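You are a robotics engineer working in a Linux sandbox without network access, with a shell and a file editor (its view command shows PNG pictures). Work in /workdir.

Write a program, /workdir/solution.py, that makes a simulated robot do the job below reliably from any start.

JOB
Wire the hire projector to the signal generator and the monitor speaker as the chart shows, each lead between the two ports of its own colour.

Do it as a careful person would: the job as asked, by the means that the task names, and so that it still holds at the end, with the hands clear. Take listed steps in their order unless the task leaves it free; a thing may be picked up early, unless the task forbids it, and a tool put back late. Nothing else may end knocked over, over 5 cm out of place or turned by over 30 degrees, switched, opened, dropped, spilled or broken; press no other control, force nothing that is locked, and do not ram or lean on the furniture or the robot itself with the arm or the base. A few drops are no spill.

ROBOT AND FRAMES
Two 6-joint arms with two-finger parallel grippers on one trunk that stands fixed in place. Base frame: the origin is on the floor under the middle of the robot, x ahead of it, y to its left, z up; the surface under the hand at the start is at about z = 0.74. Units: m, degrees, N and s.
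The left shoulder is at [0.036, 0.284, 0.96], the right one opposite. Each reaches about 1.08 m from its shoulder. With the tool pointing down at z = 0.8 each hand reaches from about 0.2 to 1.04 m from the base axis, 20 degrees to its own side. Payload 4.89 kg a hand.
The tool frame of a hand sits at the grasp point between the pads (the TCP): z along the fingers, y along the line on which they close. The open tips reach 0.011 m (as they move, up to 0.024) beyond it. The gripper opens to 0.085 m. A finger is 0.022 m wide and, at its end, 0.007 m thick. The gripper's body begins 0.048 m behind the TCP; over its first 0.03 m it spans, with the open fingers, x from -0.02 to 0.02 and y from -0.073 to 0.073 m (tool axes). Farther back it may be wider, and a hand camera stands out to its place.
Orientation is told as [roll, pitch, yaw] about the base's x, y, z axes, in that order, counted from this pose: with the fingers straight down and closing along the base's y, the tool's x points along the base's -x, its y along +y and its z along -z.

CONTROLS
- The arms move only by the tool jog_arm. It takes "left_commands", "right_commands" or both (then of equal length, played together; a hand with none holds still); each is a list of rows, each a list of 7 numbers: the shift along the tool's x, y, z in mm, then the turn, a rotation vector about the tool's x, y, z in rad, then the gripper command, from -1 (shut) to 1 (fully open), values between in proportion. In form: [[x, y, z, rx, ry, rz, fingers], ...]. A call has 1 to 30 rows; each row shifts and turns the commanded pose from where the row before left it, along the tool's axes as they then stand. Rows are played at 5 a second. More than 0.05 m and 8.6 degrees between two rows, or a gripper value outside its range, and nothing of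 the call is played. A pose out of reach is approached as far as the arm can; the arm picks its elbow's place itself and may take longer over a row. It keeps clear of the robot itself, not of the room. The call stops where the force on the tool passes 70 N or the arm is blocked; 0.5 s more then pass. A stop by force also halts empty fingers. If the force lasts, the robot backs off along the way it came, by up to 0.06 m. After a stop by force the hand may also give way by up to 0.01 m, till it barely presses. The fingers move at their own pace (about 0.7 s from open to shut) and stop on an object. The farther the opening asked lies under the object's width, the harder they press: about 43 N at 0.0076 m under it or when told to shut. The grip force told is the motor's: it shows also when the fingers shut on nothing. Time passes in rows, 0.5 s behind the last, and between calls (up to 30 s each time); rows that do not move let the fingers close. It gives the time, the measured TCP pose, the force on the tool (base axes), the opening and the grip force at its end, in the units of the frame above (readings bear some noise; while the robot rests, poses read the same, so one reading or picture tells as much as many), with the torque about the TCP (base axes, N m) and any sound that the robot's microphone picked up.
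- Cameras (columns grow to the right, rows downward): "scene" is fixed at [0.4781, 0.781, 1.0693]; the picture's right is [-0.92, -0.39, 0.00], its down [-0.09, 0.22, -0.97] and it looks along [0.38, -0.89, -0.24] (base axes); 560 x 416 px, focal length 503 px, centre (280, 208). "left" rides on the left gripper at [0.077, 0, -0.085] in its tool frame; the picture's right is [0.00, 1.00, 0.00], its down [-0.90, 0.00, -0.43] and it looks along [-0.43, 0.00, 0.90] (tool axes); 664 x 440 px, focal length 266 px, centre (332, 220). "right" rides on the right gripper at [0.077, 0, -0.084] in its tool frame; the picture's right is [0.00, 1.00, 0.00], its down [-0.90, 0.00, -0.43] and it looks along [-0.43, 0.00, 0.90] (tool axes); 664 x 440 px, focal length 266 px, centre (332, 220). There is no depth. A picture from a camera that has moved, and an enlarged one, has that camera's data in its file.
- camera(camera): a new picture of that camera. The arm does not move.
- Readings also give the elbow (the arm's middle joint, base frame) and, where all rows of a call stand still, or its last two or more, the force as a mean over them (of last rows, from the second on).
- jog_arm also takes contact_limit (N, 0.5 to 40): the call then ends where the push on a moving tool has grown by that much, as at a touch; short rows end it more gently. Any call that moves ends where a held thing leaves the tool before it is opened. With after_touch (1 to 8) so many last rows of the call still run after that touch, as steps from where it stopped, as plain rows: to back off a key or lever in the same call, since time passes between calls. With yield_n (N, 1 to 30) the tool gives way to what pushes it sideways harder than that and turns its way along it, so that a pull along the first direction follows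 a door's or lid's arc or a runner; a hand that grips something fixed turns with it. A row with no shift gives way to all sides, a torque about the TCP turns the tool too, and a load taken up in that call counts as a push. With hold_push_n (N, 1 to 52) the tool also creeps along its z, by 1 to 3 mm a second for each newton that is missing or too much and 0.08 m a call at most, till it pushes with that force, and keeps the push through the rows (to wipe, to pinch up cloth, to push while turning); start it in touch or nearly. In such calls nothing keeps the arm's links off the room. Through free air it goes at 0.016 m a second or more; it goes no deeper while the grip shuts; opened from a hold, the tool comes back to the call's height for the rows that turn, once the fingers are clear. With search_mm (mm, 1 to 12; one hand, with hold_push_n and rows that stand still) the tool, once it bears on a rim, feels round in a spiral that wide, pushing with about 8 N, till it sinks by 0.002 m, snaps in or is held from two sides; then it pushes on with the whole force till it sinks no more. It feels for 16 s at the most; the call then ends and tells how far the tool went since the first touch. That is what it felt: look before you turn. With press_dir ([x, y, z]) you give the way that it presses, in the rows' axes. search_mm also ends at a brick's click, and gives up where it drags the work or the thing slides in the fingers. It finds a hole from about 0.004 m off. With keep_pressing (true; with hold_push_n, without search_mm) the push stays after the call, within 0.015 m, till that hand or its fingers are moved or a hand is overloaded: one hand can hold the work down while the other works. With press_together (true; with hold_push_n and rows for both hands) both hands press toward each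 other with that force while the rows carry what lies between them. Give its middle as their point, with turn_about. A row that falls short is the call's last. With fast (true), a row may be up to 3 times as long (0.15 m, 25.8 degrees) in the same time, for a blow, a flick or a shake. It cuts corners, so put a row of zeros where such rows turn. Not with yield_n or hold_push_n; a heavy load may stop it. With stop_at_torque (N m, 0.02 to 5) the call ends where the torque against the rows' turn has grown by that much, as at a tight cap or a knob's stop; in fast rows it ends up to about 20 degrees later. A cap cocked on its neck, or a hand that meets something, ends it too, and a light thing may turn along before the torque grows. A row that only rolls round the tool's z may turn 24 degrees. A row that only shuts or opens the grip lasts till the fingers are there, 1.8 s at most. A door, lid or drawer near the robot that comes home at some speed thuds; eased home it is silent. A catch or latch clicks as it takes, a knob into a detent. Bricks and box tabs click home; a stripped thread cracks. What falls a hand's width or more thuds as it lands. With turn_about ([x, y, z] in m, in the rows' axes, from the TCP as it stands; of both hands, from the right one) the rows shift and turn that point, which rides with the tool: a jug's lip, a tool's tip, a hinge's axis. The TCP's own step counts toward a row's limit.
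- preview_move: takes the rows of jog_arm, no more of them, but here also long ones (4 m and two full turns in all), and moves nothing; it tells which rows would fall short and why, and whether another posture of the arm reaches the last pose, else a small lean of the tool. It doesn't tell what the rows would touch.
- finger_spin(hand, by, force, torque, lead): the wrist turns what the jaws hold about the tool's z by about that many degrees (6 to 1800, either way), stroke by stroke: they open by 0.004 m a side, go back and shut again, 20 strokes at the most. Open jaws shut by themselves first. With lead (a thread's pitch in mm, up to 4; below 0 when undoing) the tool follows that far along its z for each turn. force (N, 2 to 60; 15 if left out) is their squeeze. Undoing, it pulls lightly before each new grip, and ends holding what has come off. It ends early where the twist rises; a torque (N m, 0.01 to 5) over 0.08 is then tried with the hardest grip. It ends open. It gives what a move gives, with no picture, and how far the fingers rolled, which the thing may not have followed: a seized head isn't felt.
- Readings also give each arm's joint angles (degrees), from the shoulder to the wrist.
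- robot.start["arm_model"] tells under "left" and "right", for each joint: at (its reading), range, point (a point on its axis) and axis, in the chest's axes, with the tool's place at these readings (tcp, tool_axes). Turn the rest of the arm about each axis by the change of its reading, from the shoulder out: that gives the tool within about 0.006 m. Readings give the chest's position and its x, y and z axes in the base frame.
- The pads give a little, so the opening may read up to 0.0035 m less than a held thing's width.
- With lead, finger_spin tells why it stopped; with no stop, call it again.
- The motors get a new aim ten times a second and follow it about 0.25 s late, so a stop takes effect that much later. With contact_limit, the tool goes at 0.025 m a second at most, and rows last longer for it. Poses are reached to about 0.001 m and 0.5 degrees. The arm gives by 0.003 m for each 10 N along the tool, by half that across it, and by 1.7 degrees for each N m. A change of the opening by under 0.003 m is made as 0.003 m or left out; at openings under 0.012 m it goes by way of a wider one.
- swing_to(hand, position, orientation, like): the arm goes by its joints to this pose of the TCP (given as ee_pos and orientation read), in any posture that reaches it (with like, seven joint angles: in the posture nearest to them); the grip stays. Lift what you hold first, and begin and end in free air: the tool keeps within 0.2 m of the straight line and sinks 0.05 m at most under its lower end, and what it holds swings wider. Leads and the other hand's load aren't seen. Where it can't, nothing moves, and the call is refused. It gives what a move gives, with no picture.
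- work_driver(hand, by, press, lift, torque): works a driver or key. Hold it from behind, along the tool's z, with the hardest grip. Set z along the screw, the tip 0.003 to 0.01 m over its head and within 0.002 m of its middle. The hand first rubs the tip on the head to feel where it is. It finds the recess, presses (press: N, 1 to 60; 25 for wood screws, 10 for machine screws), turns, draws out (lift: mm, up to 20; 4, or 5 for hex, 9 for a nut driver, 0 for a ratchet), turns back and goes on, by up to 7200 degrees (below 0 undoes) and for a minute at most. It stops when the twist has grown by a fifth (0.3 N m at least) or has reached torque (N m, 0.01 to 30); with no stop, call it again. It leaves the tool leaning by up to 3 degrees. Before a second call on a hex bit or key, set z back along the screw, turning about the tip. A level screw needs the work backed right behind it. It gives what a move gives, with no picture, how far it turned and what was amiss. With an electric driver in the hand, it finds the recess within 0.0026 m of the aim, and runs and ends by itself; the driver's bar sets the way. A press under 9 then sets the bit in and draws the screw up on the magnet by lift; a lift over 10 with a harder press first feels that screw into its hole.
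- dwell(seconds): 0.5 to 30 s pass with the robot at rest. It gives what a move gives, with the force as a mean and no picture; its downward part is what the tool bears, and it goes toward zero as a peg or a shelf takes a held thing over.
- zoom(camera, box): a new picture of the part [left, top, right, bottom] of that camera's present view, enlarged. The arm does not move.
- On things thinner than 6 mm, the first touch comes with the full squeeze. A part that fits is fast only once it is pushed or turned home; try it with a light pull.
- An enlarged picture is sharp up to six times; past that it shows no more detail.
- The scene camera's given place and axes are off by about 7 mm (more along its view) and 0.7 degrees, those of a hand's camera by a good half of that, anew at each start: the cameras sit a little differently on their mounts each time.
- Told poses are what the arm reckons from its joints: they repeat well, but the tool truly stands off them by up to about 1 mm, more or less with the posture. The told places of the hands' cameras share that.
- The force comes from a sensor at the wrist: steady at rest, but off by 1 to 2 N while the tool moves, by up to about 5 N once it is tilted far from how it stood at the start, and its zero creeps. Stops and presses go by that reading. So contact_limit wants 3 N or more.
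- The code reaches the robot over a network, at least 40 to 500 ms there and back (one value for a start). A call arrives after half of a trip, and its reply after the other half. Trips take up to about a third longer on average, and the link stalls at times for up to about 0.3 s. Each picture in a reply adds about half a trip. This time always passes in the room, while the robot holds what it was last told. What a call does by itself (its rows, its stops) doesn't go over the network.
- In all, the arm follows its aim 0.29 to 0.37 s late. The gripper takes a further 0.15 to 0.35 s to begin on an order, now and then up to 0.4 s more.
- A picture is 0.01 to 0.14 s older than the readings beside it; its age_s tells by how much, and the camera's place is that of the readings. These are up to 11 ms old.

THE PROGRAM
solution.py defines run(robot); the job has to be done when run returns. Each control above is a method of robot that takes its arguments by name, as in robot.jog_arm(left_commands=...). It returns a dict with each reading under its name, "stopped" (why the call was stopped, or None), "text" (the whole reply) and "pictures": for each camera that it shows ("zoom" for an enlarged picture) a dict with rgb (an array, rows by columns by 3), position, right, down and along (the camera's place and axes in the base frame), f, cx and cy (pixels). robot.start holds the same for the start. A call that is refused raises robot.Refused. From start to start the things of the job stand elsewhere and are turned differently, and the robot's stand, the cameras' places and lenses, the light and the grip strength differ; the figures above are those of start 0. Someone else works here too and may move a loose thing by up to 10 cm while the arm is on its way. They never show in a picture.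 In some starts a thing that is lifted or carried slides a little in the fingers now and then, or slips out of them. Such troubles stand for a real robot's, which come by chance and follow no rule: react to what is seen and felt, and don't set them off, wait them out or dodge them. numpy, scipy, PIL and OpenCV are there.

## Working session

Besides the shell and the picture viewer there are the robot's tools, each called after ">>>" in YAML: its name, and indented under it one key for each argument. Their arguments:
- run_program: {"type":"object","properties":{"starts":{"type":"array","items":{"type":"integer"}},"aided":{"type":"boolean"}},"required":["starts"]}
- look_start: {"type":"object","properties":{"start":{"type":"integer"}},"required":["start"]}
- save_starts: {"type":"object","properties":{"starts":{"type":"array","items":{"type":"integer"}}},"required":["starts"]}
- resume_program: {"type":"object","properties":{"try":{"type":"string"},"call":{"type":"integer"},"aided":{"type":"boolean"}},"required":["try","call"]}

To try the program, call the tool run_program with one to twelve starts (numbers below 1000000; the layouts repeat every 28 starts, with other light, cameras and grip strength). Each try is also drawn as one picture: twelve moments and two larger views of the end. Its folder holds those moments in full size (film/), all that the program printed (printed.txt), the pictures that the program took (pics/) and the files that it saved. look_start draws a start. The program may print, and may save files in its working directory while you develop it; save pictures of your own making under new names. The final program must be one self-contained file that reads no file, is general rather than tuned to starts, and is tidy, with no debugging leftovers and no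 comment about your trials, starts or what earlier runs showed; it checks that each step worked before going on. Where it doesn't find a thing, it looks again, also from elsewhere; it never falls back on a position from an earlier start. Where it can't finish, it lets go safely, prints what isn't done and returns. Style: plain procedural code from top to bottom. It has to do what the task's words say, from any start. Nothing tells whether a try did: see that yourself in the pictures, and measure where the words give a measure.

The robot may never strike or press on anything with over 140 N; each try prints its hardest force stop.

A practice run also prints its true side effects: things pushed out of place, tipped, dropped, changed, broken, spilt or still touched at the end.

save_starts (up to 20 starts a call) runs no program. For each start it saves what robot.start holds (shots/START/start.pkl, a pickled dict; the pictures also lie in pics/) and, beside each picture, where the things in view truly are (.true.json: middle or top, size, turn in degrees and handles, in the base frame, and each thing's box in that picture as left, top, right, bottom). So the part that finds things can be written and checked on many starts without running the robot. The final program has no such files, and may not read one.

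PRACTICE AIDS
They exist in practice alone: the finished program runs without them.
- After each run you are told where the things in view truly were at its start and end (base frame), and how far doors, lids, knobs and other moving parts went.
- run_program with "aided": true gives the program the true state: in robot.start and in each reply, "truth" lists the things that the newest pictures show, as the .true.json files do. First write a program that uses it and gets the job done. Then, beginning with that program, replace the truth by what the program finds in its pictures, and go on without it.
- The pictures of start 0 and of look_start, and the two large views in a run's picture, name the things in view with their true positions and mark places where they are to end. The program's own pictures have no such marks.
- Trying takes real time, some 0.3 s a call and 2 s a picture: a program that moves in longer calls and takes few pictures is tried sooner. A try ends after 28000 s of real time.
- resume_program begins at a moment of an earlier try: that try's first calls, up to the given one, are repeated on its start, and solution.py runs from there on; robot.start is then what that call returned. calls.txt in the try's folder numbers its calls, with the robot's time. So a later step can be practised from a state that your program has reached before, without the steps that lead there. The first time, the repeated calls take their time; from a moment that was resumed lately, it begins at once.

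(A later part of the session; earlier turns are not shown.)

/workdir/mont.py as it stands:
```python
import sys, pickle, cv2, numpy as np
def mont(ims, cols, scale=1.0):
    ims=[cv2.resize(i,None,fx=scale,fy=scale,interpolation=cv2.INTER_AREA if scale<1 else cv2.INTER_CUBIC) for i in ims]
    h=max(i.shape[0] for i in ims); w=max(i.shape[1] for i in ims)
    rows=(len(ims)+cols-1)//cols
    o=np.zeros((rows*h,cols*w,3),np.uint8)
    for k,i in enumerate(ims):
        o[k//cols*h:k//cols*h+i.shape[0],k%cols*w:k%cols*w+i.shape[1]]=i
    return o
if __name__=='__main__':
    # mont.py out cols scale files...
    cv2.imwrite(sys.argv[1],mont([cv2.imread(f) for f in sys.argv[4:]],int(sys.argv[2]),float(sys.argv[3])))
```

>>> run_program:
  starts: [256,284,236,237,238,239,240,241,242,243,244,245]
  aided: false

```text
start 256: the program ran to its end; ended at 1499 s after 914 calls; force stops 0; side effects: none; picture: runs/041_start256/film.png
truly, at the start (base frame, m): green lead middle [0.716, 0.019, 0.743]; green plug middle [0.822, 0.075, 0.746], turned -77.0 degrees; green plug middle [0.836, 0.017, 0.746], turned -77.0 degrees; blue lead middle [0.69, 0.249, 0.743]; blue plug middle [0.781, 0.327, 0.746], turned -64.0 degrees; blue plug middle [0.807, 0.273, 0.746], turned -64.0 degrees; red lead middle [0.67, -0.073, 0.743]; red plug middle [0.79, -0.07, 0.746], turned -103.0 degrees; red plug middle [0.777, -0.128, 0.746], turned -103.0 degrees; black lead middle [0.642, 0.038, 0.744]; black plug middle [0.719, 0.128, 0.746], turned -56.0 degrees; black plug middle [0.753, 0.078, 0.746], turned -54.0 degrees; white lead middle [0.697, -0.203, 0.743]; white plug middle [0.815, -0.225, 0.746], turned -115.0 degrees; white plug middle [0.789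, -0.28, 0.746], turned -115.0 degrees; orange lead middle [0.849, -0.372, 0.743]
truly, at the end (base frame, m): green lead middle [0.773, 0.176, 0.761]; green plug middle [0.869, 0.296, 0.782], turned -90.0 degrees; green plug middle [0.869, 0.054, 0.782], turned -90.0 degrees; blue lead middle [0.772, 0.143, 0.763]; blue plug middle [0.869, 0.263, 0.782], turned -90.0 degrees; blue plug middle [0.869, 0.022, 0.782], turned -90.0 degrees; red lead middle [0.771, 0.112, 0.764]; red plug middle [0.869, 0.231, 0.782], turned -90.0 degrees; red plug middle [0.869, -0.01, 0.782], turned -91.0 degrees; black lead middle [0.773, 0.072, 0.762]; black plug middle [0.866, 0.191, 0.782], turned -90.0 degrees; black plug middle [0.866, -0.05, 0.782], turned -90.0 degrees; white lead middle [0.78, 0.011, 0.767]; white plug middle [0.869, 0.148, 0.782], turned -89.0 degrees; white plug middle [0.869, -0.126, 0.782], turned -91.0 degrees; orange lead middle [0.758, -0.236, 0.766]
Looking again, because the fingers came down on something beside the orange lead
Looking again, because the fingers came down on something beside the orange lead
All six leads are plugged in at both ends.

start 284: the program ran to its end; ended at 1533 s after 977 calls; force stops 0; side effects: none; picture: runs/041_start284/film.png
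truly, at the start (base frame, m): green lead middle [0.716, 0.019, 0.743]; green plug middle [0.822, 0.075, 0.746], turned -77.0 degrees; green plug middle [0.836, 0.017, 0.746], turned -77.0 degrees; blue lead middle [0.69, 0.249, 0.743]; blue plug middle [0.781, 0.327, 0.746], turned -64.0 degrees; blue plug middle [0.808, 0.273, 0.746], turned -64.0 degrees; red lead middle [0.67, -0.073, 0.743]; red plug middle [0.79, -0.07, 0.746], turned -103.0 degrees; red plug middle [0.777, -0.129, 0.746], turned -103.0 degrees; black lead middle [0.642, 0.038, 0.744]; black plug middle [0.719, 0.128, 0.746], turned -56.0 degrees; black plug middle [0.753, 0.078, 0.746], turned -54.0 degrees; white lead middle [0.697, -0.204, 0.743]; white plug middle [0.815, -0.225, 0.746], turned -115.0 degrees; white plug middle [0.789, -0.28, 0.746], turned -115.0 degrees; orange lead middle [0.849, -0.372, 0.743]
truly, at the end (base frame, m): green lead middle [0.773, 0.176, 0.761]; green plug middle [0.869, 0.295, 0.782], turned -90.0 degrees; green plug middle [0.869, 0.054, 0.782], turned -90.0 degrees; blue lead middle [0.772, 0.144, 0.763]; blue plug middle [0.869, 0.263, 0.782], turned -90.0 degrees; blue plug middle [0.869, 0.022, 0.782], turned -91.0 degrees; red lead middle [0.771, 0.111, 0.764]; red plug middle [0.869, 0.231, 0.782], turned -90.0 degrees; red plug middle [0.869, -0.01, 0.782], turned -90.0 degrees; black lead middle [0.772, 0.071, 0.762]; black plug middle [0.866, 0.191, 0.782], turned -89.0 degrees; black plug middle [0.866, -0.05, 0.782], turned -90.0 degrees; white lead middle [0.779, 0.011, 0.767]; white plug middle [0.869, 0.148, 0.782], turned -89.0 degrees; white plug middle [0.869, -0.126, 0.782], turned -91.0 degrees; orange lead middle [0.758, -0.237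, 0.765]
Looking again, because the fingers came down on something beside the orange lead
Looking again, because the fingers came down on something beside the orange lead
Looking again, because the fingers came down on something beside the orange lead
All six leads are plugged in at both ends.

start 236: the program ran to its end; ended at 1104 s after 716 calls; force stops 0; side effects: none; picture: runs/041_start236/film.png
truly, at the start (base frame, m): green lead middle [0.687, -0.041, 0.743]; green plug middle [0.787, 0.027, 0.746], turned -70.0 degrees; green plug middle [0.807, -0.03, 0.746], turned -70.0 degrees; blue lead middle [0.647, 0.268, 0.743]; blue plug middle [0.767, 0.261, 0.746], turned -108.0 degrees; blue plug middle [0.749, 0.204, 0.746], turned -108.0 degrees; red lead middle [0.716, -0.185, 0.744]; red plug middle [0.797, -0.095, 0.746], turned -58.0 degrees; red plug middle [0.83, -0.145, 0.746], turned -57.0 degrees; black lead middle [0.664, 0.111, 0.743]; black plug middle [0.779, 0.138, 0.746], turned -92.0 degrees; black plug middle [0.777, 0.078, 0.746], turned -92.0 degrees; white lead middle [0.688, -0.19, 0.745]; white plug middle [0.807, -0.208, 0.746], turned -113.0 degrees; white plug middle [0.782, -0.264, 0.746], turned -115.0 degrees; orange lead middle [0.653, -0.343, 0.743]
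truly, at the end (base frame, m): green lead middle [0.772, 0.174, 0.764]; green plug middle [0.869, 0.294, 0.782], turned -90.0 degrees; green plug middle [0.869, 0.054, 0.782], turned -90.0 degrees; blue lead middle [0.772, 0.142, 0.761]; blue plug middle [0.869, 0.262, 0.782], turned -89.0 degrees; blue plug middle [0.869, 0.022, 0.782], turned -90.0 degrees; red lead middle [0.77, 0.11, 0.766]; red plug middle [0.869, 0.23, 0.782], turned -89.0 degrees; red plug middle [0.869, -0.01, 0.782], turned -90.0 degrees; black lead middle [0.772, 0.071, 0.761]; black plug middle [0.867, 0.19, 0.782], turned -90.0 degrees; black plug middle [0.866, -0.05, 0.782], turned -90.0 degrees; white lead middle [0.779, 0.012, 0.766]; white plug middle [0.869, 0.147, 0.782], turned -89.0 degrees; white plug middle [0.869, -0.126, 0.782], turned -91.0 degrees; orange lead middle [0.758, -0.236, 0.762]
Looking again, because carrying the white lead ended early: stopped in row 2 (right hand): the held thing left the tool; the commanded pose is now the measured one
All six leads are plugged in at both ends.

start 237: the program ran to its end; ended at 1065 s after 700 calls; force stops 0; side effects: none; picture: runs/041_start237/film.png
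truly, at the start (base frame, m): green lead middle [0.659, -0.013, 0.743]; green plug middle [0.767, 0.04, 0.746], turned -78.0 degrees; green plug middle [0.78, -0.019, 0.746], turned -78.0 degrees; blue lead middle [0.662, 0.313, 0.743]; blue plug middle [0.78, 0.335, 0.746], turned -94.0 degrees; blue plug middle [0.776, 0.275, 0.746], turned -94.0 degrees; red lead middle [0.68, -0.096, 0.743]; red plug middle [0.8, -0.085, 0.746], turned -100.0 degrees; red plug middle [0.789, -0.144, 0.746], turned -100.0 degrees; black lead middle [0.718, 0.137, 0.743]; black plug middle [0.835, 0.153, 0.746], turned -97.0 degrees; black plug middle [0.827, 0.093, 0.746], turned -97.0 degrees; white lead middle [0.709, -0.3, 0.743]; white plug middle [0.807, -0.23, 0.746], turned -69.0 degrees; white plug middle [0.829, -0.286, 0.746], turned -69.0 degrees; orange lead middle [0.683, -0.397, 0.743]
truly, at the end (base frame, m): green lead middle [0.773, 0.175, 0.76]; green plug middle [0.869, 0.296, 0.782], turned -90.0 degrees; green plug middle [0.869, 0.054, 0.782], turned -91.0 degrees; blue lead middle [0.772, 0.144, 0.764]; blue plug middle [0.869, 0.264, 0.782], turned -89.0 degrees; blue plug middle [0.869, 0.022, 0.782], turned -91.0 degrees; red lead middle [0.771, 0.111, 0.764]; red plug middle [0.869, 0.232, 0.782], turned -89.0 degrees; red plug middle [0.869, -0.01, 0.782], turned -91.0 degrees; black lead middle [0.772, 0.072, 0.762]; black plug middle [0.866, 0.192, 0.782], turned -90.0 degrees; black plug middle [0.866, -0.05, 0.782], turned -91.0 degrees; white lead middle [0.779, 0.012, 0.767]; white plug middle [0.869, 0.149, 0.782], turned -89.0 degrees; white plug middle [0.869, -0.126, 0.782], turned -91.0 degrees; orange lead middle [0.755, -0.229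, 0.763]
All six leads are plugged in at both ends.

start 238: the program ran to its end; ended at 1562 s after 991 calls; force stops 0; side effects: none; picture: runs/041_start238/film.png
truly, at the start (base frame, m): green lead middle [0.715, 0.079, 0.743]; green plug middle [0.834, 0.058, 0.746], turned -115.0 degrees; green plug middle [0.808, 0.004, 0.746], turned -115.0 degrees; blue lead middle [0.683, 0.254, 0.744]; blue plug middle [0.802, 0.291, 0.746], turned -86.0 degrees; blue plug middle [0.796, 0.232, 0.746], turned -85.0 degrees; red lead middle [0.677, -0.149, 0.743]; red plug middle [0.785, -0.095, 0.746], turned -78.0 degrees; red plug middle [0.797, -0.154, 0.746], turned -78.0 degrees; black lead middle [0.663, 0.198, 0.744]; black plug middle [0.779, 0.187, 0.746], turned -108.0 degrees; black plug middle [0.76, 0.132, 0.746], turned -110.0 degrees; white lead middle [0.665, -0.266, 0.743]; white plug middle [0.776, -0.234, 0.746], turned -94.0 degrees; white plug middle [0.786, -0.295, 0.746], turned -89.0 degrees; orange lead middle [0.589, -0.287, 0.742]
truly, at the end (base frame, m): green lead middle [0.773, 0.174, 0.761]; green plug middle [0.869, 0.295, 0.782], turned -90.0 degrees; green plug middle [0.869, 0.054, 0.782], turned -91.0 degrees; blue lead middle [0.775, 0.139, 0.763]; blue plug middle [0.869, 0.263, 0.782], turned -90.0 degrees; blue plug middle [0.869, 0.022, 0.782], turned -91.0 degrees; red lead middle [0.771, 0.11, 0.764]; red plug middle [0.869, 0.231, 0.782], turned -90.0 degrees; red plug middle [0.869, -0.01, 0.782], turned -91.0 degrees; black lead middle [0.69, 0.024, 0.757]; black plug middle [0.565, 0.133, 0.69], turned 51.0 degrees; black plug middle [0.866, -0.05, 0.782], turned -90.0 degrees; white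 lead middle [0.779, 0.01, 0.769]; white plug middle [0.869, -0.126, 0.782], turned -91.0 degrees; orange lead middle [0.758, -0.235, 0.761]; orange plug middle [0.869, -0.164, 0.782], turned -90.0 degrees
Looking again, because carrying the green lead ended early: stopped in row 7 (left hand): the force on the tool changed by as much as was asked; the commanded pose now lies on the row's line, as far along as the tool got
Not done: black lead to the generator

start 239: the program ran to its end; ended at 1117 s after 716 calls; force stops 0; side effects: none; picture: runs/041_start239/film.png
truly, at the start (base frame, m): green lead middle [0.708, 0.097, 0.743]; green plug middle [0.828, 0.083, 0.746], turned -111.0 degrees; green plug middle [0.806, 0.027, 0.746], turned -111.0 degrees; blue lead middle [0.686, 0.315, 0.743]; blue plug middle [0.803, 0.341, 0.746], turned -92.0 degrees; blue plug middle [0.801, 0.281, 0.746], turned -92.0 degrees; red lead middle [0.686, -0.056, 0.743]; red plug middle [0.804, -0.077, 0.746], turned -114.0 degrees; red plug middle [0.779, -0.131, 0.746], turned -114.0 degrees; black lead middle [0.691, 0.195, 0.743]; black plug middle [0.808, 0.193, 0.746], turned -106.0 degrees; black plug middle [0.792, 0.135, 0.746], turned -106.0 degrees; white lead middle [0.628, -0.226, 0.743]; white plug middle [0.739, -0.181, 0.746], turned -82.0 degrees; white plug middle [0.747, -0.24, 0.746], turned -82.0 degrees; orange lead middle [0.637, -0.425, 0.743]
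truly, at the end (base frame, m): green lead middle [0.772, 0.177, 0.764]; green plug middle [0.869, 0.295, 0.782], turned -90.0 degrees; green plug middle [0.869, 0.054, 0.782], turned -90.0 degrees; blue lead middle [0.772, 0.145, 0.762]; blue plug middle [0.869, 0.263, 0.782], turned -90.0 degrees; blue plug middle [0.869, 0.022, 0.782], turned -90.0 degrees; red lead middle [0.771, 0.111, 0.764]; red plug middle [0.869, 0.231, 0.782], turned -90.0 degrees; red plug middle [0.869, -0.01, 0.782], turned -91.0 degrees; black lead middle [0.773, 0.072, 0.761]; black plug middle [0.866, 0.191, 0.782], turned -90.0 degrees; black plug middle [0.866, -0.05, 0.782], turned -90.0 degrees; white lead middle [0.779, 0.011, 0.767]; white plug middle [0.869, 0.148, 0.782], turned -89.0 degrees; white plug middle [0.869, -0.126, 0.782], turned -91.0 degrees; orange lead middle [0.755, -0.232, 0.762]
All six leads are plugged in at both ends.

start 240: the program ran to its end; ended at 1489 s after 955 calls; force stops 0; side effects: none; picture: runs/041_start240/film.png
truly, at the start (base frame, m): green lead middle [0.711, 0.112, 0.743]; green plug middle [0.829, 0.135, 0.746], turned -93.0 degrees; green plug middle [0.826, 0.075, 0.746], turned -93.0 degrees; blue lead middle [0.62, 0.322, 0.742]; blue plug middle [0.722, 0.385, 0.746], turned -73.0 degrees; blue plug middle [0.74, 0.328, 0.746], turned -73.0 degrees; red lead middle [0.662, 0.021, 0.743]; red plug middle [0.782, 0.028, 0.746], turned -101.0 degrees; red plug middle [0.77, -0.031, 0.746], turned -101.0 degrees; black lead middle [0.7, 0.256, 0.743]; black plug middle [0.812, 0.291, 0.746], turned -87.0 degrees; black plug middle [0.815, 0.231, 0.746], turned -87.0 degrees; white lead middle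 [0.711, -0.164, 0.743]; white plug middle [0.83, -0.148, 0.746], turned -97.0 degrees; white plug middle [0.822, -0.208, 0.746], turned -97.0 degrees; orange lead middle [0.683, -0.338, 0.743]
truly, at the end (base frame, m): green lead middle [0.686, 0.144, 0.753]; green plug middle [0.57, 0.211, 0.668], turned 13.0 degrees; green plug middle [0.869, 0.154, 0.782], turned -90.0 degrees; blue lead middle [0.772, 0.244, 0.763]; blue plug middle [0.869, 0.36, 0.782], turned -89.0 degrees; blue plug middle [0.869, 0.122, 0.782], turned -91.0 degrees; red lead middle [0.771, 0.209, 0.763]; red plug middle [0.869, 0.329, 0.782], turned -90.0 degrees; red plug middle [0.869, 0.09, 0.782], turned -91.0 degrees; black lead middle [0.772, 0.17, 0.762]; black plug middle [0.866, 0.289, 0.782], turned -90.0 degrees; black plug middle [0.866, 0.05, 0.782], turned -91.0 degrees; white lead middle [0.778, 0.109, 0.768]; white plug middle [0.869, 0.246, 0.782], turned -89.0 degrees; white plug middle [0.869, -0.026, 0.782], turned -91.0 degrees; orange lead middle [0.755, -0.128, 0.763]
Looking again, because the orange plug was not felt in its port
Not done: green lead to the generator

start 241: the program ran to its end; ended at 1290 s after 701 calls; force stops 0; side effects: none; picture: runs/041_start241/film.png
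truly, at the start (base frame, m): green lead middle [0.688, -0.046, 0.743]; green plug middle [0.782, 0.028, 0.746], turned -66.0 degrees; green plug middle [0.806, -0.027, 0.746], turned -66.0 degrees; blue lead middle [0.68, 0.28, 0.743]; blue plug middle [0.786, 0.336, 0.746], turned -77.0 degrees; blue plug middle [0.8, 0.278, 0.746], turned -77.0 degrees; red lead middle [0.711, -0.148, 0.743]; red plug middle [0.819, -0.094, 0.746], turned -81.0 degrees; red plug middle [0.83, -0.153, 0.746], turned -77.0 degrees; black lead middle [0.68, 0.155, 0.743]; black plug middle [0.796, 0.174, 0.746], turned -96.0 degrees; black plug middle [0.79, 0.114, 0.746], turned -96.0 degrees; white lead middle [0.66, -0.172, 0.744]; white plug middle [0.782, -0.204, 0.746], turned -112.0 degrees; white plug middle [0.732, -0.265, 0.746], turned -127.0 degrees; orange lead middle [0.592, -0.334, 0.74]
truly, at the end (base frame, m): green lead middle [0.772, 0.175, 0.763]; green plug middle [0.869, 0.294, 0.782], turned -90.0 degrees; green plug middle [0.869, 0.054, 0.782], turned -90.0 degrees; blue lead middle [0.772, 0.145, 0.762]; blue plug middle [0.869, 0.262, 0.782], turned -90.0 degrees; blue plug middle [0.869, 0.022, 0.782], turned -91.0 degrees; red lead middle [0.771, 0.11, 0.764]; red plug middle [0.869, 0.23, 0.782], turned -90.0 degrees; red plug middle [0.869, -0.01, 0.782], turned -90.0 degrees; black lead middle [0.772, 0.072, 0.761]; black plug middle [0.866, 0.19, 0.782], turned -90.0 degrees; black plug middle [0.866, -0.05, 0.782], turned -91.0 degrees; white lead middle [0.779, 0.011, 0.767]; white plug middle [0.869, 0.147, 0.782], turned -89.0 degrees; white plug middle [0.869, -0.126, 0.782], turned -91.0 degrees; orange lead middle [0.752, -0.223, 0.763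]
All six leads are plugged in at both ends.

start 242: the program ran to its end; ended at 1411 s after 838 calls; force stops 0; side effects: none; picture: runs/041_start242/film.png
truly, at the start (base frame, m): green lead middle [0.693, 0.051, 0.743]; green plug middle [0.804, 0.094, 0.746], turned -84.0 degrees; green plug middle [0.813, 0.034, 0.746], turned -84.0 degrees; blue lead middle [0.632, 0.238, 0.743]; blue plug middle [0.751, 0.247, 0.746], turned -100.0 degrees; blue plug middle [0.741, 0.188, 0.746], turned -100.0 degrees; red lead middle [0.689, -0.075, 0.743]; red plug middle [0.808, -0.054, 0.746], turned -94.0 degrees; red plug middle [0.803, -0.114, 0.746], turned -94.0 degrees; black lead middle [0.621, 0.087, 0.744]; black plug middle [0.73, 0.131, 0.746], turned -83.0 degrees; black plug middle [0.738, 0.071, 0.746], turned -82.0 degrees; white lead middle [0.683, -0.216, 0.743]; white plug middle [0.781, -0.186, 0.746], turned -67.0 degrees; white plug middle [0.805, -0.242, 0.746], turned -67.0 degrees; orange lead middle [0.614, -0.265, 0.742]
truly, at the end (base frame, m): green lead middle [0.773, 0.218, 0.761]; green plug middle [0.869, 0.345, 0.782], turned -90.0 degrees; green plug middle [0.869, 0.104, 0.782], turned -90.0 degrees; blue lead middle [0.774, 0.197, 0.762]; blue plug middle [0.869, 0.313, 0.782], turned -90.0 degrees; blue plug middle [0.869, 0.072, 0.782], turned -91.0 degrees; red lead middle [0.771, 0.161, 0.765]; red plug middle [0.869, 0.281, 0.782], turned -90.0 degrees; red plug middle [0.869, 0.04, 0.782], turned -91.0 degrees; black lead middle [0.772, 0.122, 0.762]; black plug middle [0.867, 0.241, 0.782], turned -90.0 degrees; black plug middle [0.866, 0.0, 0.782], turned -90.0 degrees; white lead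 middle [0.781, 0.066, 0.767]; white plug middle [0.869, 0.197, 0.782], turned -89.0 degrees; white plug middle [0.869, -0.076, 0.782], turned -91.0 degrees; orange lead middle [0.756, -0.189, 0.762]
All six leads are plugged in at both ends.

start 243: the program ran to its end; ended at 1691 s after 849 calls; force stops 0; side effects: none; picture: runs/041_start243/film.png
truly, at the start (base frame, m): green lead middle [0.687, -0.049, 0.743]; green plug middle [0.8, -0.011, 0.746], turned -86.0 degrees; green plug middle [0.804, -0.071, 0.746], turned -86.0 degrees; blue lead middle [0.682, 0.224, 0.743]; blue plug middle [0.8, 0.249, 0.746], turned -92.0 degrees; blue plug middle [0.797, 0.189, 0.746], turned -92.0 degrees; red lead middle [0.687, -0.218, 0.743]; red plug middle [0.785, -0.15, 0.746], turned -67.0 degrees; red plug middle [0.807, -0.206, 0.746], turned -70.0 degrees; black lead middle [0.634, 0.061, 0.743]; black plug middle [0.741, 0.11, 0.746], turned -80.0 degrees; black plug middle [0.751, 0.051, 0.746], turned -80.0 degrees; white lead middle [0.698, -0.351, 0.745]; white plug middle [0.803, -0.296, 0.746], turned 121.0 degrees; white plug middle [0.807, -0.355, 0.746], turned 82.0 degrees; orange lead middle [0.791, -0.436, 0.743]
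truly, at the end (base frame, m): green lead middle [0.772, 0.124, 0.763]; green plug middle [0.869, 0.245, 0.782], turned -90.0 degrees; green plug middle [0.869, 0.004, 0.782], turned -91.0 degrees; blue lead middle [0.772, 0.096, 0.763]; blue plug middle [0.869, 0.213, 0.782], turned -90.0 degrees; blue plug middle [0.869, -0.028, 0.782], turned -90.0 degrees; red lead middle [0.771, 0.061, 0.764]; red plug middle [0.869, 0.181, 0.782], turned -89.0 degrees; red plug middle [0.869, -0.06, 0.782], turned -91.0 degrees; black lead middle [0.772, 0.022, 0.761]; black plug middle [0.866, 0.141, 0.782], turned -89.0 degrees; black plug middle [0.866, -0.1, 0.782], turned -90.0 degrees; white lead middle [0.779, -0.04, 0.769]; white plug middle [0.869, -0.176, 0.782], turned 89.0 degrees; white plug middle [0.869, 0.098, 0.782], turned 91.0 degrees; orange lead middle [0.754, -0.271, 0.762]
All six leads are plugged in at both ends.

start 244: the program ran to its end; ended at 1129 s after 709 calls; force stops 0; side effects: none; picture: runs/041_start244/film.png
truly, at the start (base frame, m): green lead middle [0.718, 0.153, 0.744]; green plug middle [0.837, 0.172, 0.746], turned -96.0 degrees; green plug middle [0.831, 0.112, 0.746], turned -96.0 degrees; blue lead middle [0.639, 0.385, 0.743]; blue plug middle [0.757, 0.407, 0.746], turned -94.0 degrees; blue plug middle [0.753, 0.347, 0.746], turned -94.0 degrees; red lead middle [0.675, -0.051, 0.744]; red plug middle [0.767, 0.027, 0.746], turned -64.0 degrees; red plug middle [0.793, -0.027, 0.746], turned -66.0 degrees; black lead middle [0.692, 0.215, 0.744]; black plug middle [0.791, 0.278, 0.746], turned -69.0 degrees; black plug middle [0.807, 0.226, 0.746], turned -72.0 degrees; white lead middle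 [0.687, -0.124, 0.744]; white plug middle [0.806, -0.141, 0.746], turned -114.0 degrees; white plug middle [0.781, -0.196, 0.746], turned -114.0 degrees; orange lead middle [0.632, -0.257, 0.743]
truly, at the end (base frame, m): green lead middle [0.772, 0.271, 0.759]; green plug middle [0.869, 0.384, 0.782], turned -90.0 degrees; green plug middle [0.869, 0.154, 0.782], turned -91.0 degrees; blue lead middle [0.77, 0.238, 0.762]; blue plug middle [0.869, 0.351, 0.782], turned -90.0 degrees; blue plug middle [0.869, 0.122, 0.782], turned -90.0 degrees; red lead middle [0.786, 0.211, 0.767]; red plug middle [0.869, 0.319, 0.782], turned -90.0 degrees; red plug middle [0.869, 0.09, 0.782], turned -90.0 degrees; black lead middle [0.77, 0.166, 0.761]; black plug middle [0.867, 0.28, 0.782], turned -90.0 degrees; black plug middle [0.866, 0.05, 0.782], turned -90.0 degrees; white lead middle [0.781, 0.115, 0.77]; white plug middle [0.869, 0.236, 0.782], turned -90.0 degrees; white plug middle [0.869, -0.026, 0.782], turned -91.0 degrees; orange lead middle [0.752, -0.116, 0.762]
All six leads are plugged in at both ends.

start 245: the program ran to its end; ended at 1164 s after 737 calls; force stops 0; side effects: none; picture: runs/041_start245/film.png
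truly, at the start (base frame, m): green lead middle [0.676, 0.084, 0.743]; green plug middle [0.796, 0.086, 0.746], turned -104.0 degrees; green plug middle [0.781, 0.027, 0.746], turned -104.0 degrees; blue lead middle [0.675, 0.317, 0.743]; blue plug middle [0.794, 0.335, 0.746], turned -96.0 degrees; blue plug middle [0.788, 0.275, 0.746], turned -96.0 degrees; red lead middle [0.703, -0.043, 0.743]; red plug middle [0.822, -0.029, 0.746], turned -98.0 degrees; red plug middle [0.815, -0.088, 0.746], turned -98.0 degrees; black lead middle [0.644, 0.203, 0.743]; black plug middle [0.761, 0.195, 0.746], turned -109.0 degrees; black plug middle [0.742, 0.138, 0.746], turned -109.0 degrees; white lead middle [0.678, -0.213, 0.743]; white plug middle [0.769, -0.135, 0.746], turned -64.0 degrees; white plug middle [0.796, -0.189, 0.746], turned -64.0 degrees; orange lead middle [0.654, -0.383, 0.743]
truly, at the end (base frame, m): green lead middle [0.773, 0.224, 0.761]; green plug middle [0.869, 0.345, 0.782], turned -90.0 degrees; green plug middle [0.869, 0.104, 0.782], turned -91.0 degrees; blue lead middle [0.772, 0.194, 0.764]; blue plug middle [0.869, 0.313, 0.782], turned -90.0 degrees; blue plug middle [0.869, 0.072, 0.782], turned -91.0 degrees; red lead middle [0.771, 0.161, 0.764]; red plug middle [0.869, 0.281, 0.782], turned -90.0 degrees; red plug middle [0.869, 0.04, 0.782], turned -91.0 degrees; black lead middle [0.772, 0.121, 0.762]; black plug middle [0.867, 0.241, 0.782], turned -90.0 degrees; black plug middle [0.866, 0.0, 0.782], turned -90.0 degrees; white lead middle [0.779, 0.061, 0.767]; white plug middle [0.869, 0.197, 0.782], turned -89.0 degrees; white plug middle [0.869, -0.076, 0.782], turned -91.0 degrees; orange lead middle [0.758,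 -0.189, 0.762]
All six leads are plugged in at both ends.
```

```bash
cd /workdir && cmp solution.py final_041.py && echo same; cat show.py pt.py; ls runs/041_start238/pics | wc -l; ls runs/041_start240/pics | wc -l; python pt.py 041_start238 | cut -c1-3000; head -5 runs/041_start238/calls.txt
```

```text
same
import sys, glob, cv2
from mont import mont
# show.py cols scale run:k,k,a-b  (k-th picture that the program took)
def pics(d): return sorted([f for f in glob.glob('runs/%s/pics/*.png' % d) if not f.split('/')[-1].startswith('000_')], key=lambda f: int(f.split('/')[-1].split('_')[0]))
if __name__ == '__main__':
    ims = []
    for a in sys.argv[3:]:
        d, ns = a.split(':'); fs = pics(d)
        for part in ns.split(','):
            lo, hi = (part.split('-') * 2)[:2]
            for n in range(int(lo), min(int(hi), len(fs)) + 1):
                im = cv2.resize(cv2.imread(fs[n - 1]), (664, 440))[::-1, ::-1].copy(); cv2.putText(im, '%s p%d' % (d.split('start')[1], n), (5, 30), 0, 1, (0, 255, 255), 2); ims.append(im)
    cv2.imwrite('v/a.png', mont(ims, int(sys.argv[1]), float(sys.argv[2])))
import sys, glob
from show import pics
d = sys.argv[1]
calls = [l.split() for l in open('runs/%s/calls.txt' % d)]
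shots = [c for c in calls if c[3] in ('zoom', 'camera')]
print(' '.join('p%d:c%s:%ss' % (i + 1, c[0], c[1].split('.')[0]) for i, c in enumerate(shots)))
372
386
p1:c3:3s p2:c5:5s p3:c7:7s p4:c9:9s p5:c11:11s p6:c13:13s p7:c15:16s p8:c17:18s p9:c20:25s p10:c22:27s p11:c24:30s p12:c26:32s p13:c28:34s p14:c30:36s p15:c32:39s p16:c34:41s p17:c36:43s p18:c38:47s p19:c41:55s p20:c43:59s p21:c45:62s p22:c47:65s p23:c49:69s p24:c59:92s p25:c61:95s p26:c63:99s p27:c69:113s p28:c87:134s p29:c89:138s p30:c95:157s p31:c135:225s p32:c138:232s p33:c141:236s p34:c143:241s p35:c153:262s p36:c155:265s p37:c157:267s p38:c159:272s p39:c169:291s p40:c172:297s p41:c174:300s p42:c177:308s p43:c179:311s p44:c181:313s p45:c183:316s p46:c186:323s p47:c188:327s p48:c190:330s p49:c192:332s p50:c194:334s p51:c196:336s p52:c198:339s p53:c201:347s p54:c203:350s p55:c205:352s p56:c207:355s p57:c209:358s p58:c215:377s p59:c250:422s p60:c253:429s p61:c255:433s p62:c261:446s p63:c280:468s p64:c282:469s p65:c284:475s p66:c296:503s p67:c298:505s p68:c301:512s p69:c303:514s p70:c305:517s p71:c307:520s p72:c309:524s p73:c312:533s p74:c314:535s p75:c316:538s p76:c318:540s p77:c321:547s p78:c323:550s p79:c325:553s p80:c327:555s p81:c329:557s p82:c331:560s p83:c333:563s p84:c336:570s p85:c338:573s p86:c341:576s p87:c343:580s p88:c345:584s p89:c351:603s p90:c370:628s p91:c372:630s p92:c374:634s p93:c384:658s p94:c386:661s p95:c388:664s p96:c394:680s p97:c413:706s p98:c416:712s p99:c422:732s p100:c455:770s p101:c458:775s p102:c460:778s p103:c462:781s p104:c472:805s p105:c474:808s p106:c476:811s p107:c482:828s p108:c500:854s p109:c502:858s p110:c508:879s p111:c541:917s p112:c544:924s p113:c546:926s p114:c548:929s p115:c551:937s p116:c554:945s p117:c557:948s p118:c559:952s p119:c570:973s p120:c572:975s p121:c574:978s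 p122:c580:996s p123:c599:1017s p124:c601:1021s p125:c607:1036s p126:c652:1091s p127:c681:1128s p128:c711:1164s p129:c740:1200s p130:c771:1249s p131:c811:1307s p132:c839:1341s p133:c867:1376s p134:c880:1394s p135:c882:1396s p136:c885:1403s p137:c887:1406s p138:c889:1409s p139:c891:1411s p140:c893:1413s p141:c895:1416s p142:c898:1424s p143:c901:1427s p144:c903:1430s p145:c905:1432s p146:c908:1439s p147:c910:1441s p148:c912:1445s p149:c914:1447s p150:c916:1449s p151:c918:1451s p152:c920:1454s p153:c923:1461s p154:c925:1464s p155:c927:1465s p156:c929:1468s p157:c931:1470s p158:c934:1477s p159:c936:1479s p160:c938:1482s p161:c940:1485s p162:c942:1488s p163:c944:1490s p164:c947:1497s p165:c949:1500s p166:c952:1503s p167:c954:1506s p168:c957:1512s p169:c959:1515s p170:c961:1518s p171:c963:1520s p172:c965:1522s p173:c967:1524s p174:c969:1527s p175:c972:1534s p176:c975:1538s p177:c977:1539s p178:c979:1542s p179:c981:1544s p180:c984:1551s p181:c986:1553s p182:c988:1556s p183:c990:1558s
1 2.2 s jog_arm
2 3.7 s jog_arm
3 3.8 s camera
4 5.5 s jog_arm
5 5.6 s zoom
```

View /workdir/runs/041_start238/film.png

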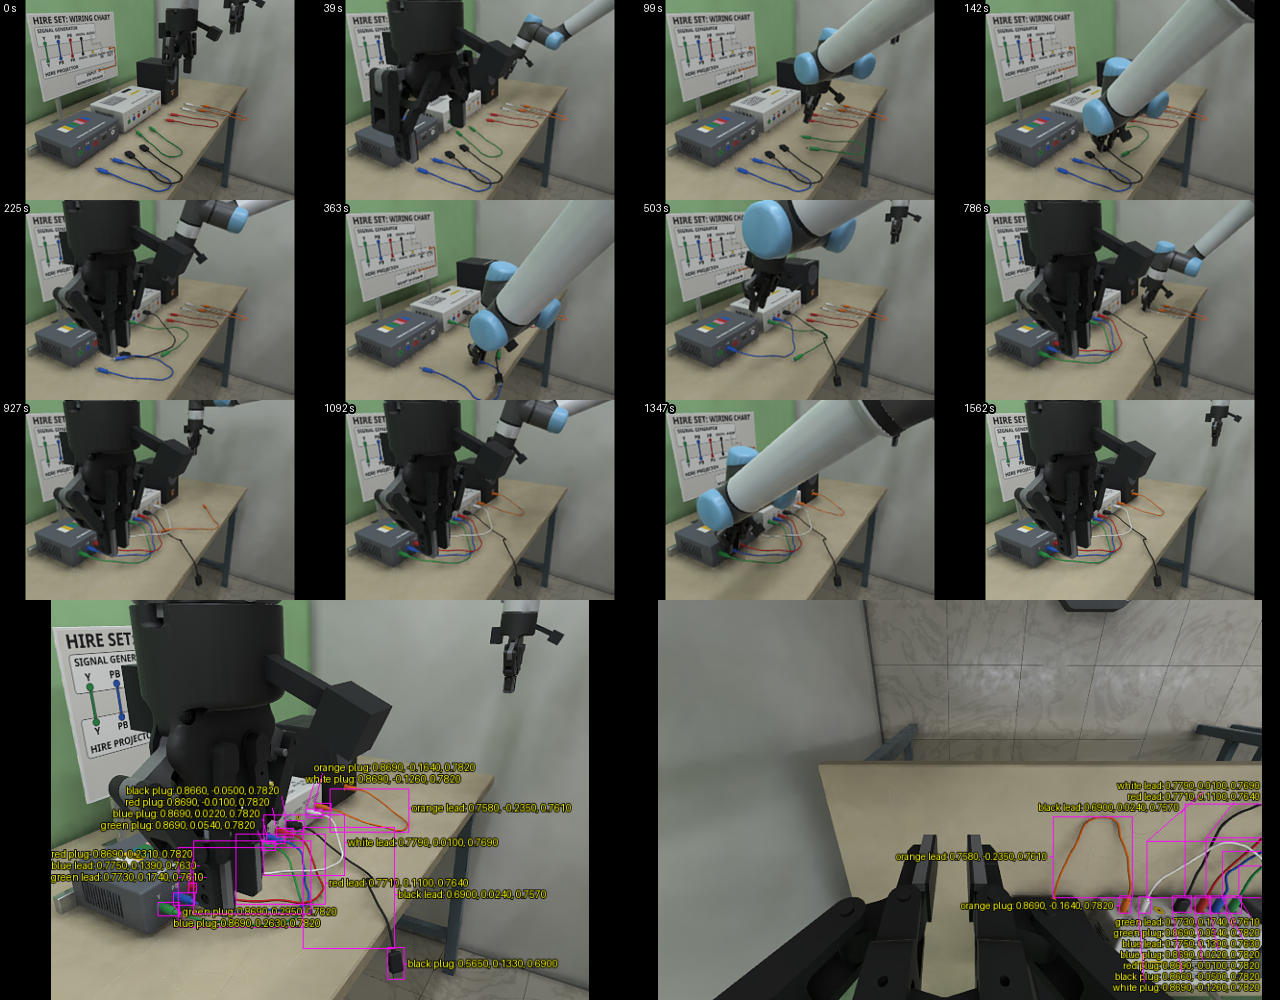

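View /workdir/runs/041_start240/film.png

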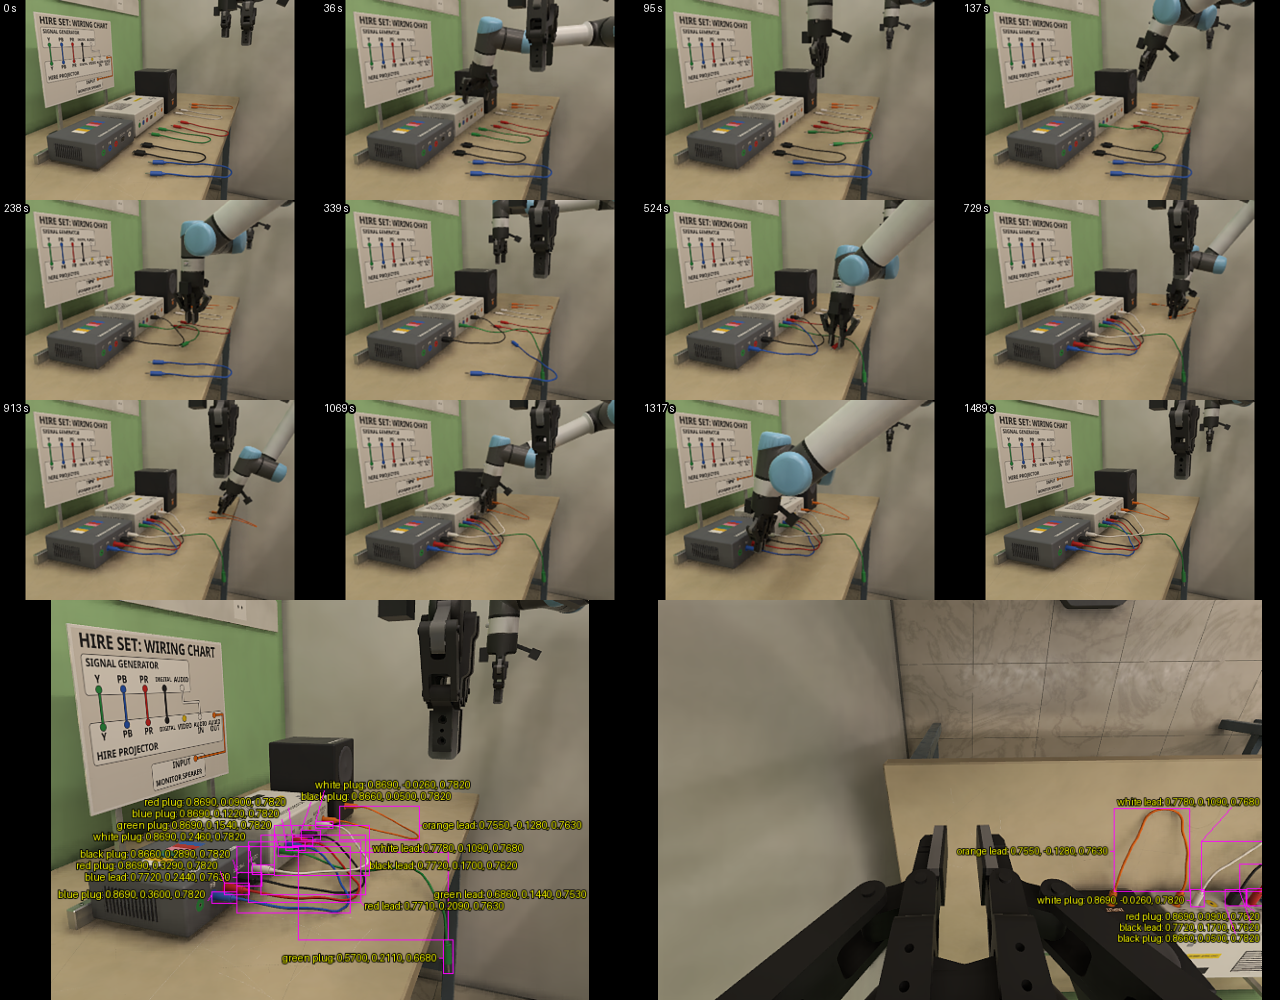

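```bash
cd /workdir && python show.py 4 0.6 041_start238:22-41 && cp v/a.png v/e1.png && python show.py 4 0.6 041_start240:19-42 && cp v/a.png v/e2.png; python pt.py 041_start240 | cut -c1-900
```

```text
p1:c3:4s p2:c5:6s p3:c7:8s p4:c9:10s p5:c11:12s p6:c13:15s p7:c15:18s p8:c17:20s p9:c20:27s p10:c22:29s p11:c24:31s p12:c26:33s p13:c28:35s p14:c30:38s p15:c32:41s p16:c34:42s p17:c36:45s p18:c38:48s p19:c41:55s p20:c44:62s p21:c46:65s p22:c48:69s p23:c50:72s p24:c60:95s p25:c62:99s p26:c64:102s p27:c70:116s p28:c89:137s p29:c91:139s p30:c93:143s p31:c99:161s p32:c121:193s p33:c123:195s p34:c125:199s p35:c131:210s p36:c147:228s p37:c149:230s p38:c151:233s p39:c153:238s p40:c164:263s p41:c166:265s p42:c168:268s p43:c170:271s p44:c180:294s p45:c183:300s p46:c185:303s p47:c188:311s p48:c190:314s p49:c192:316s p50:c194:319s p51:c196:322s p52:c199:329s p53:c201:332s p54:c203:334s p55:c205:336s p56:c207:339s p57:c210:347s p58:c212:350s p59:c214:354s p60:c216:356s p61:c218:358s p62:c220:361s p63:c226:376s p64:c247:399s p65:c249:401s p66:c251:405s p67:c257:422s p68:c274:441s p69:c276:444s p70:c2
```

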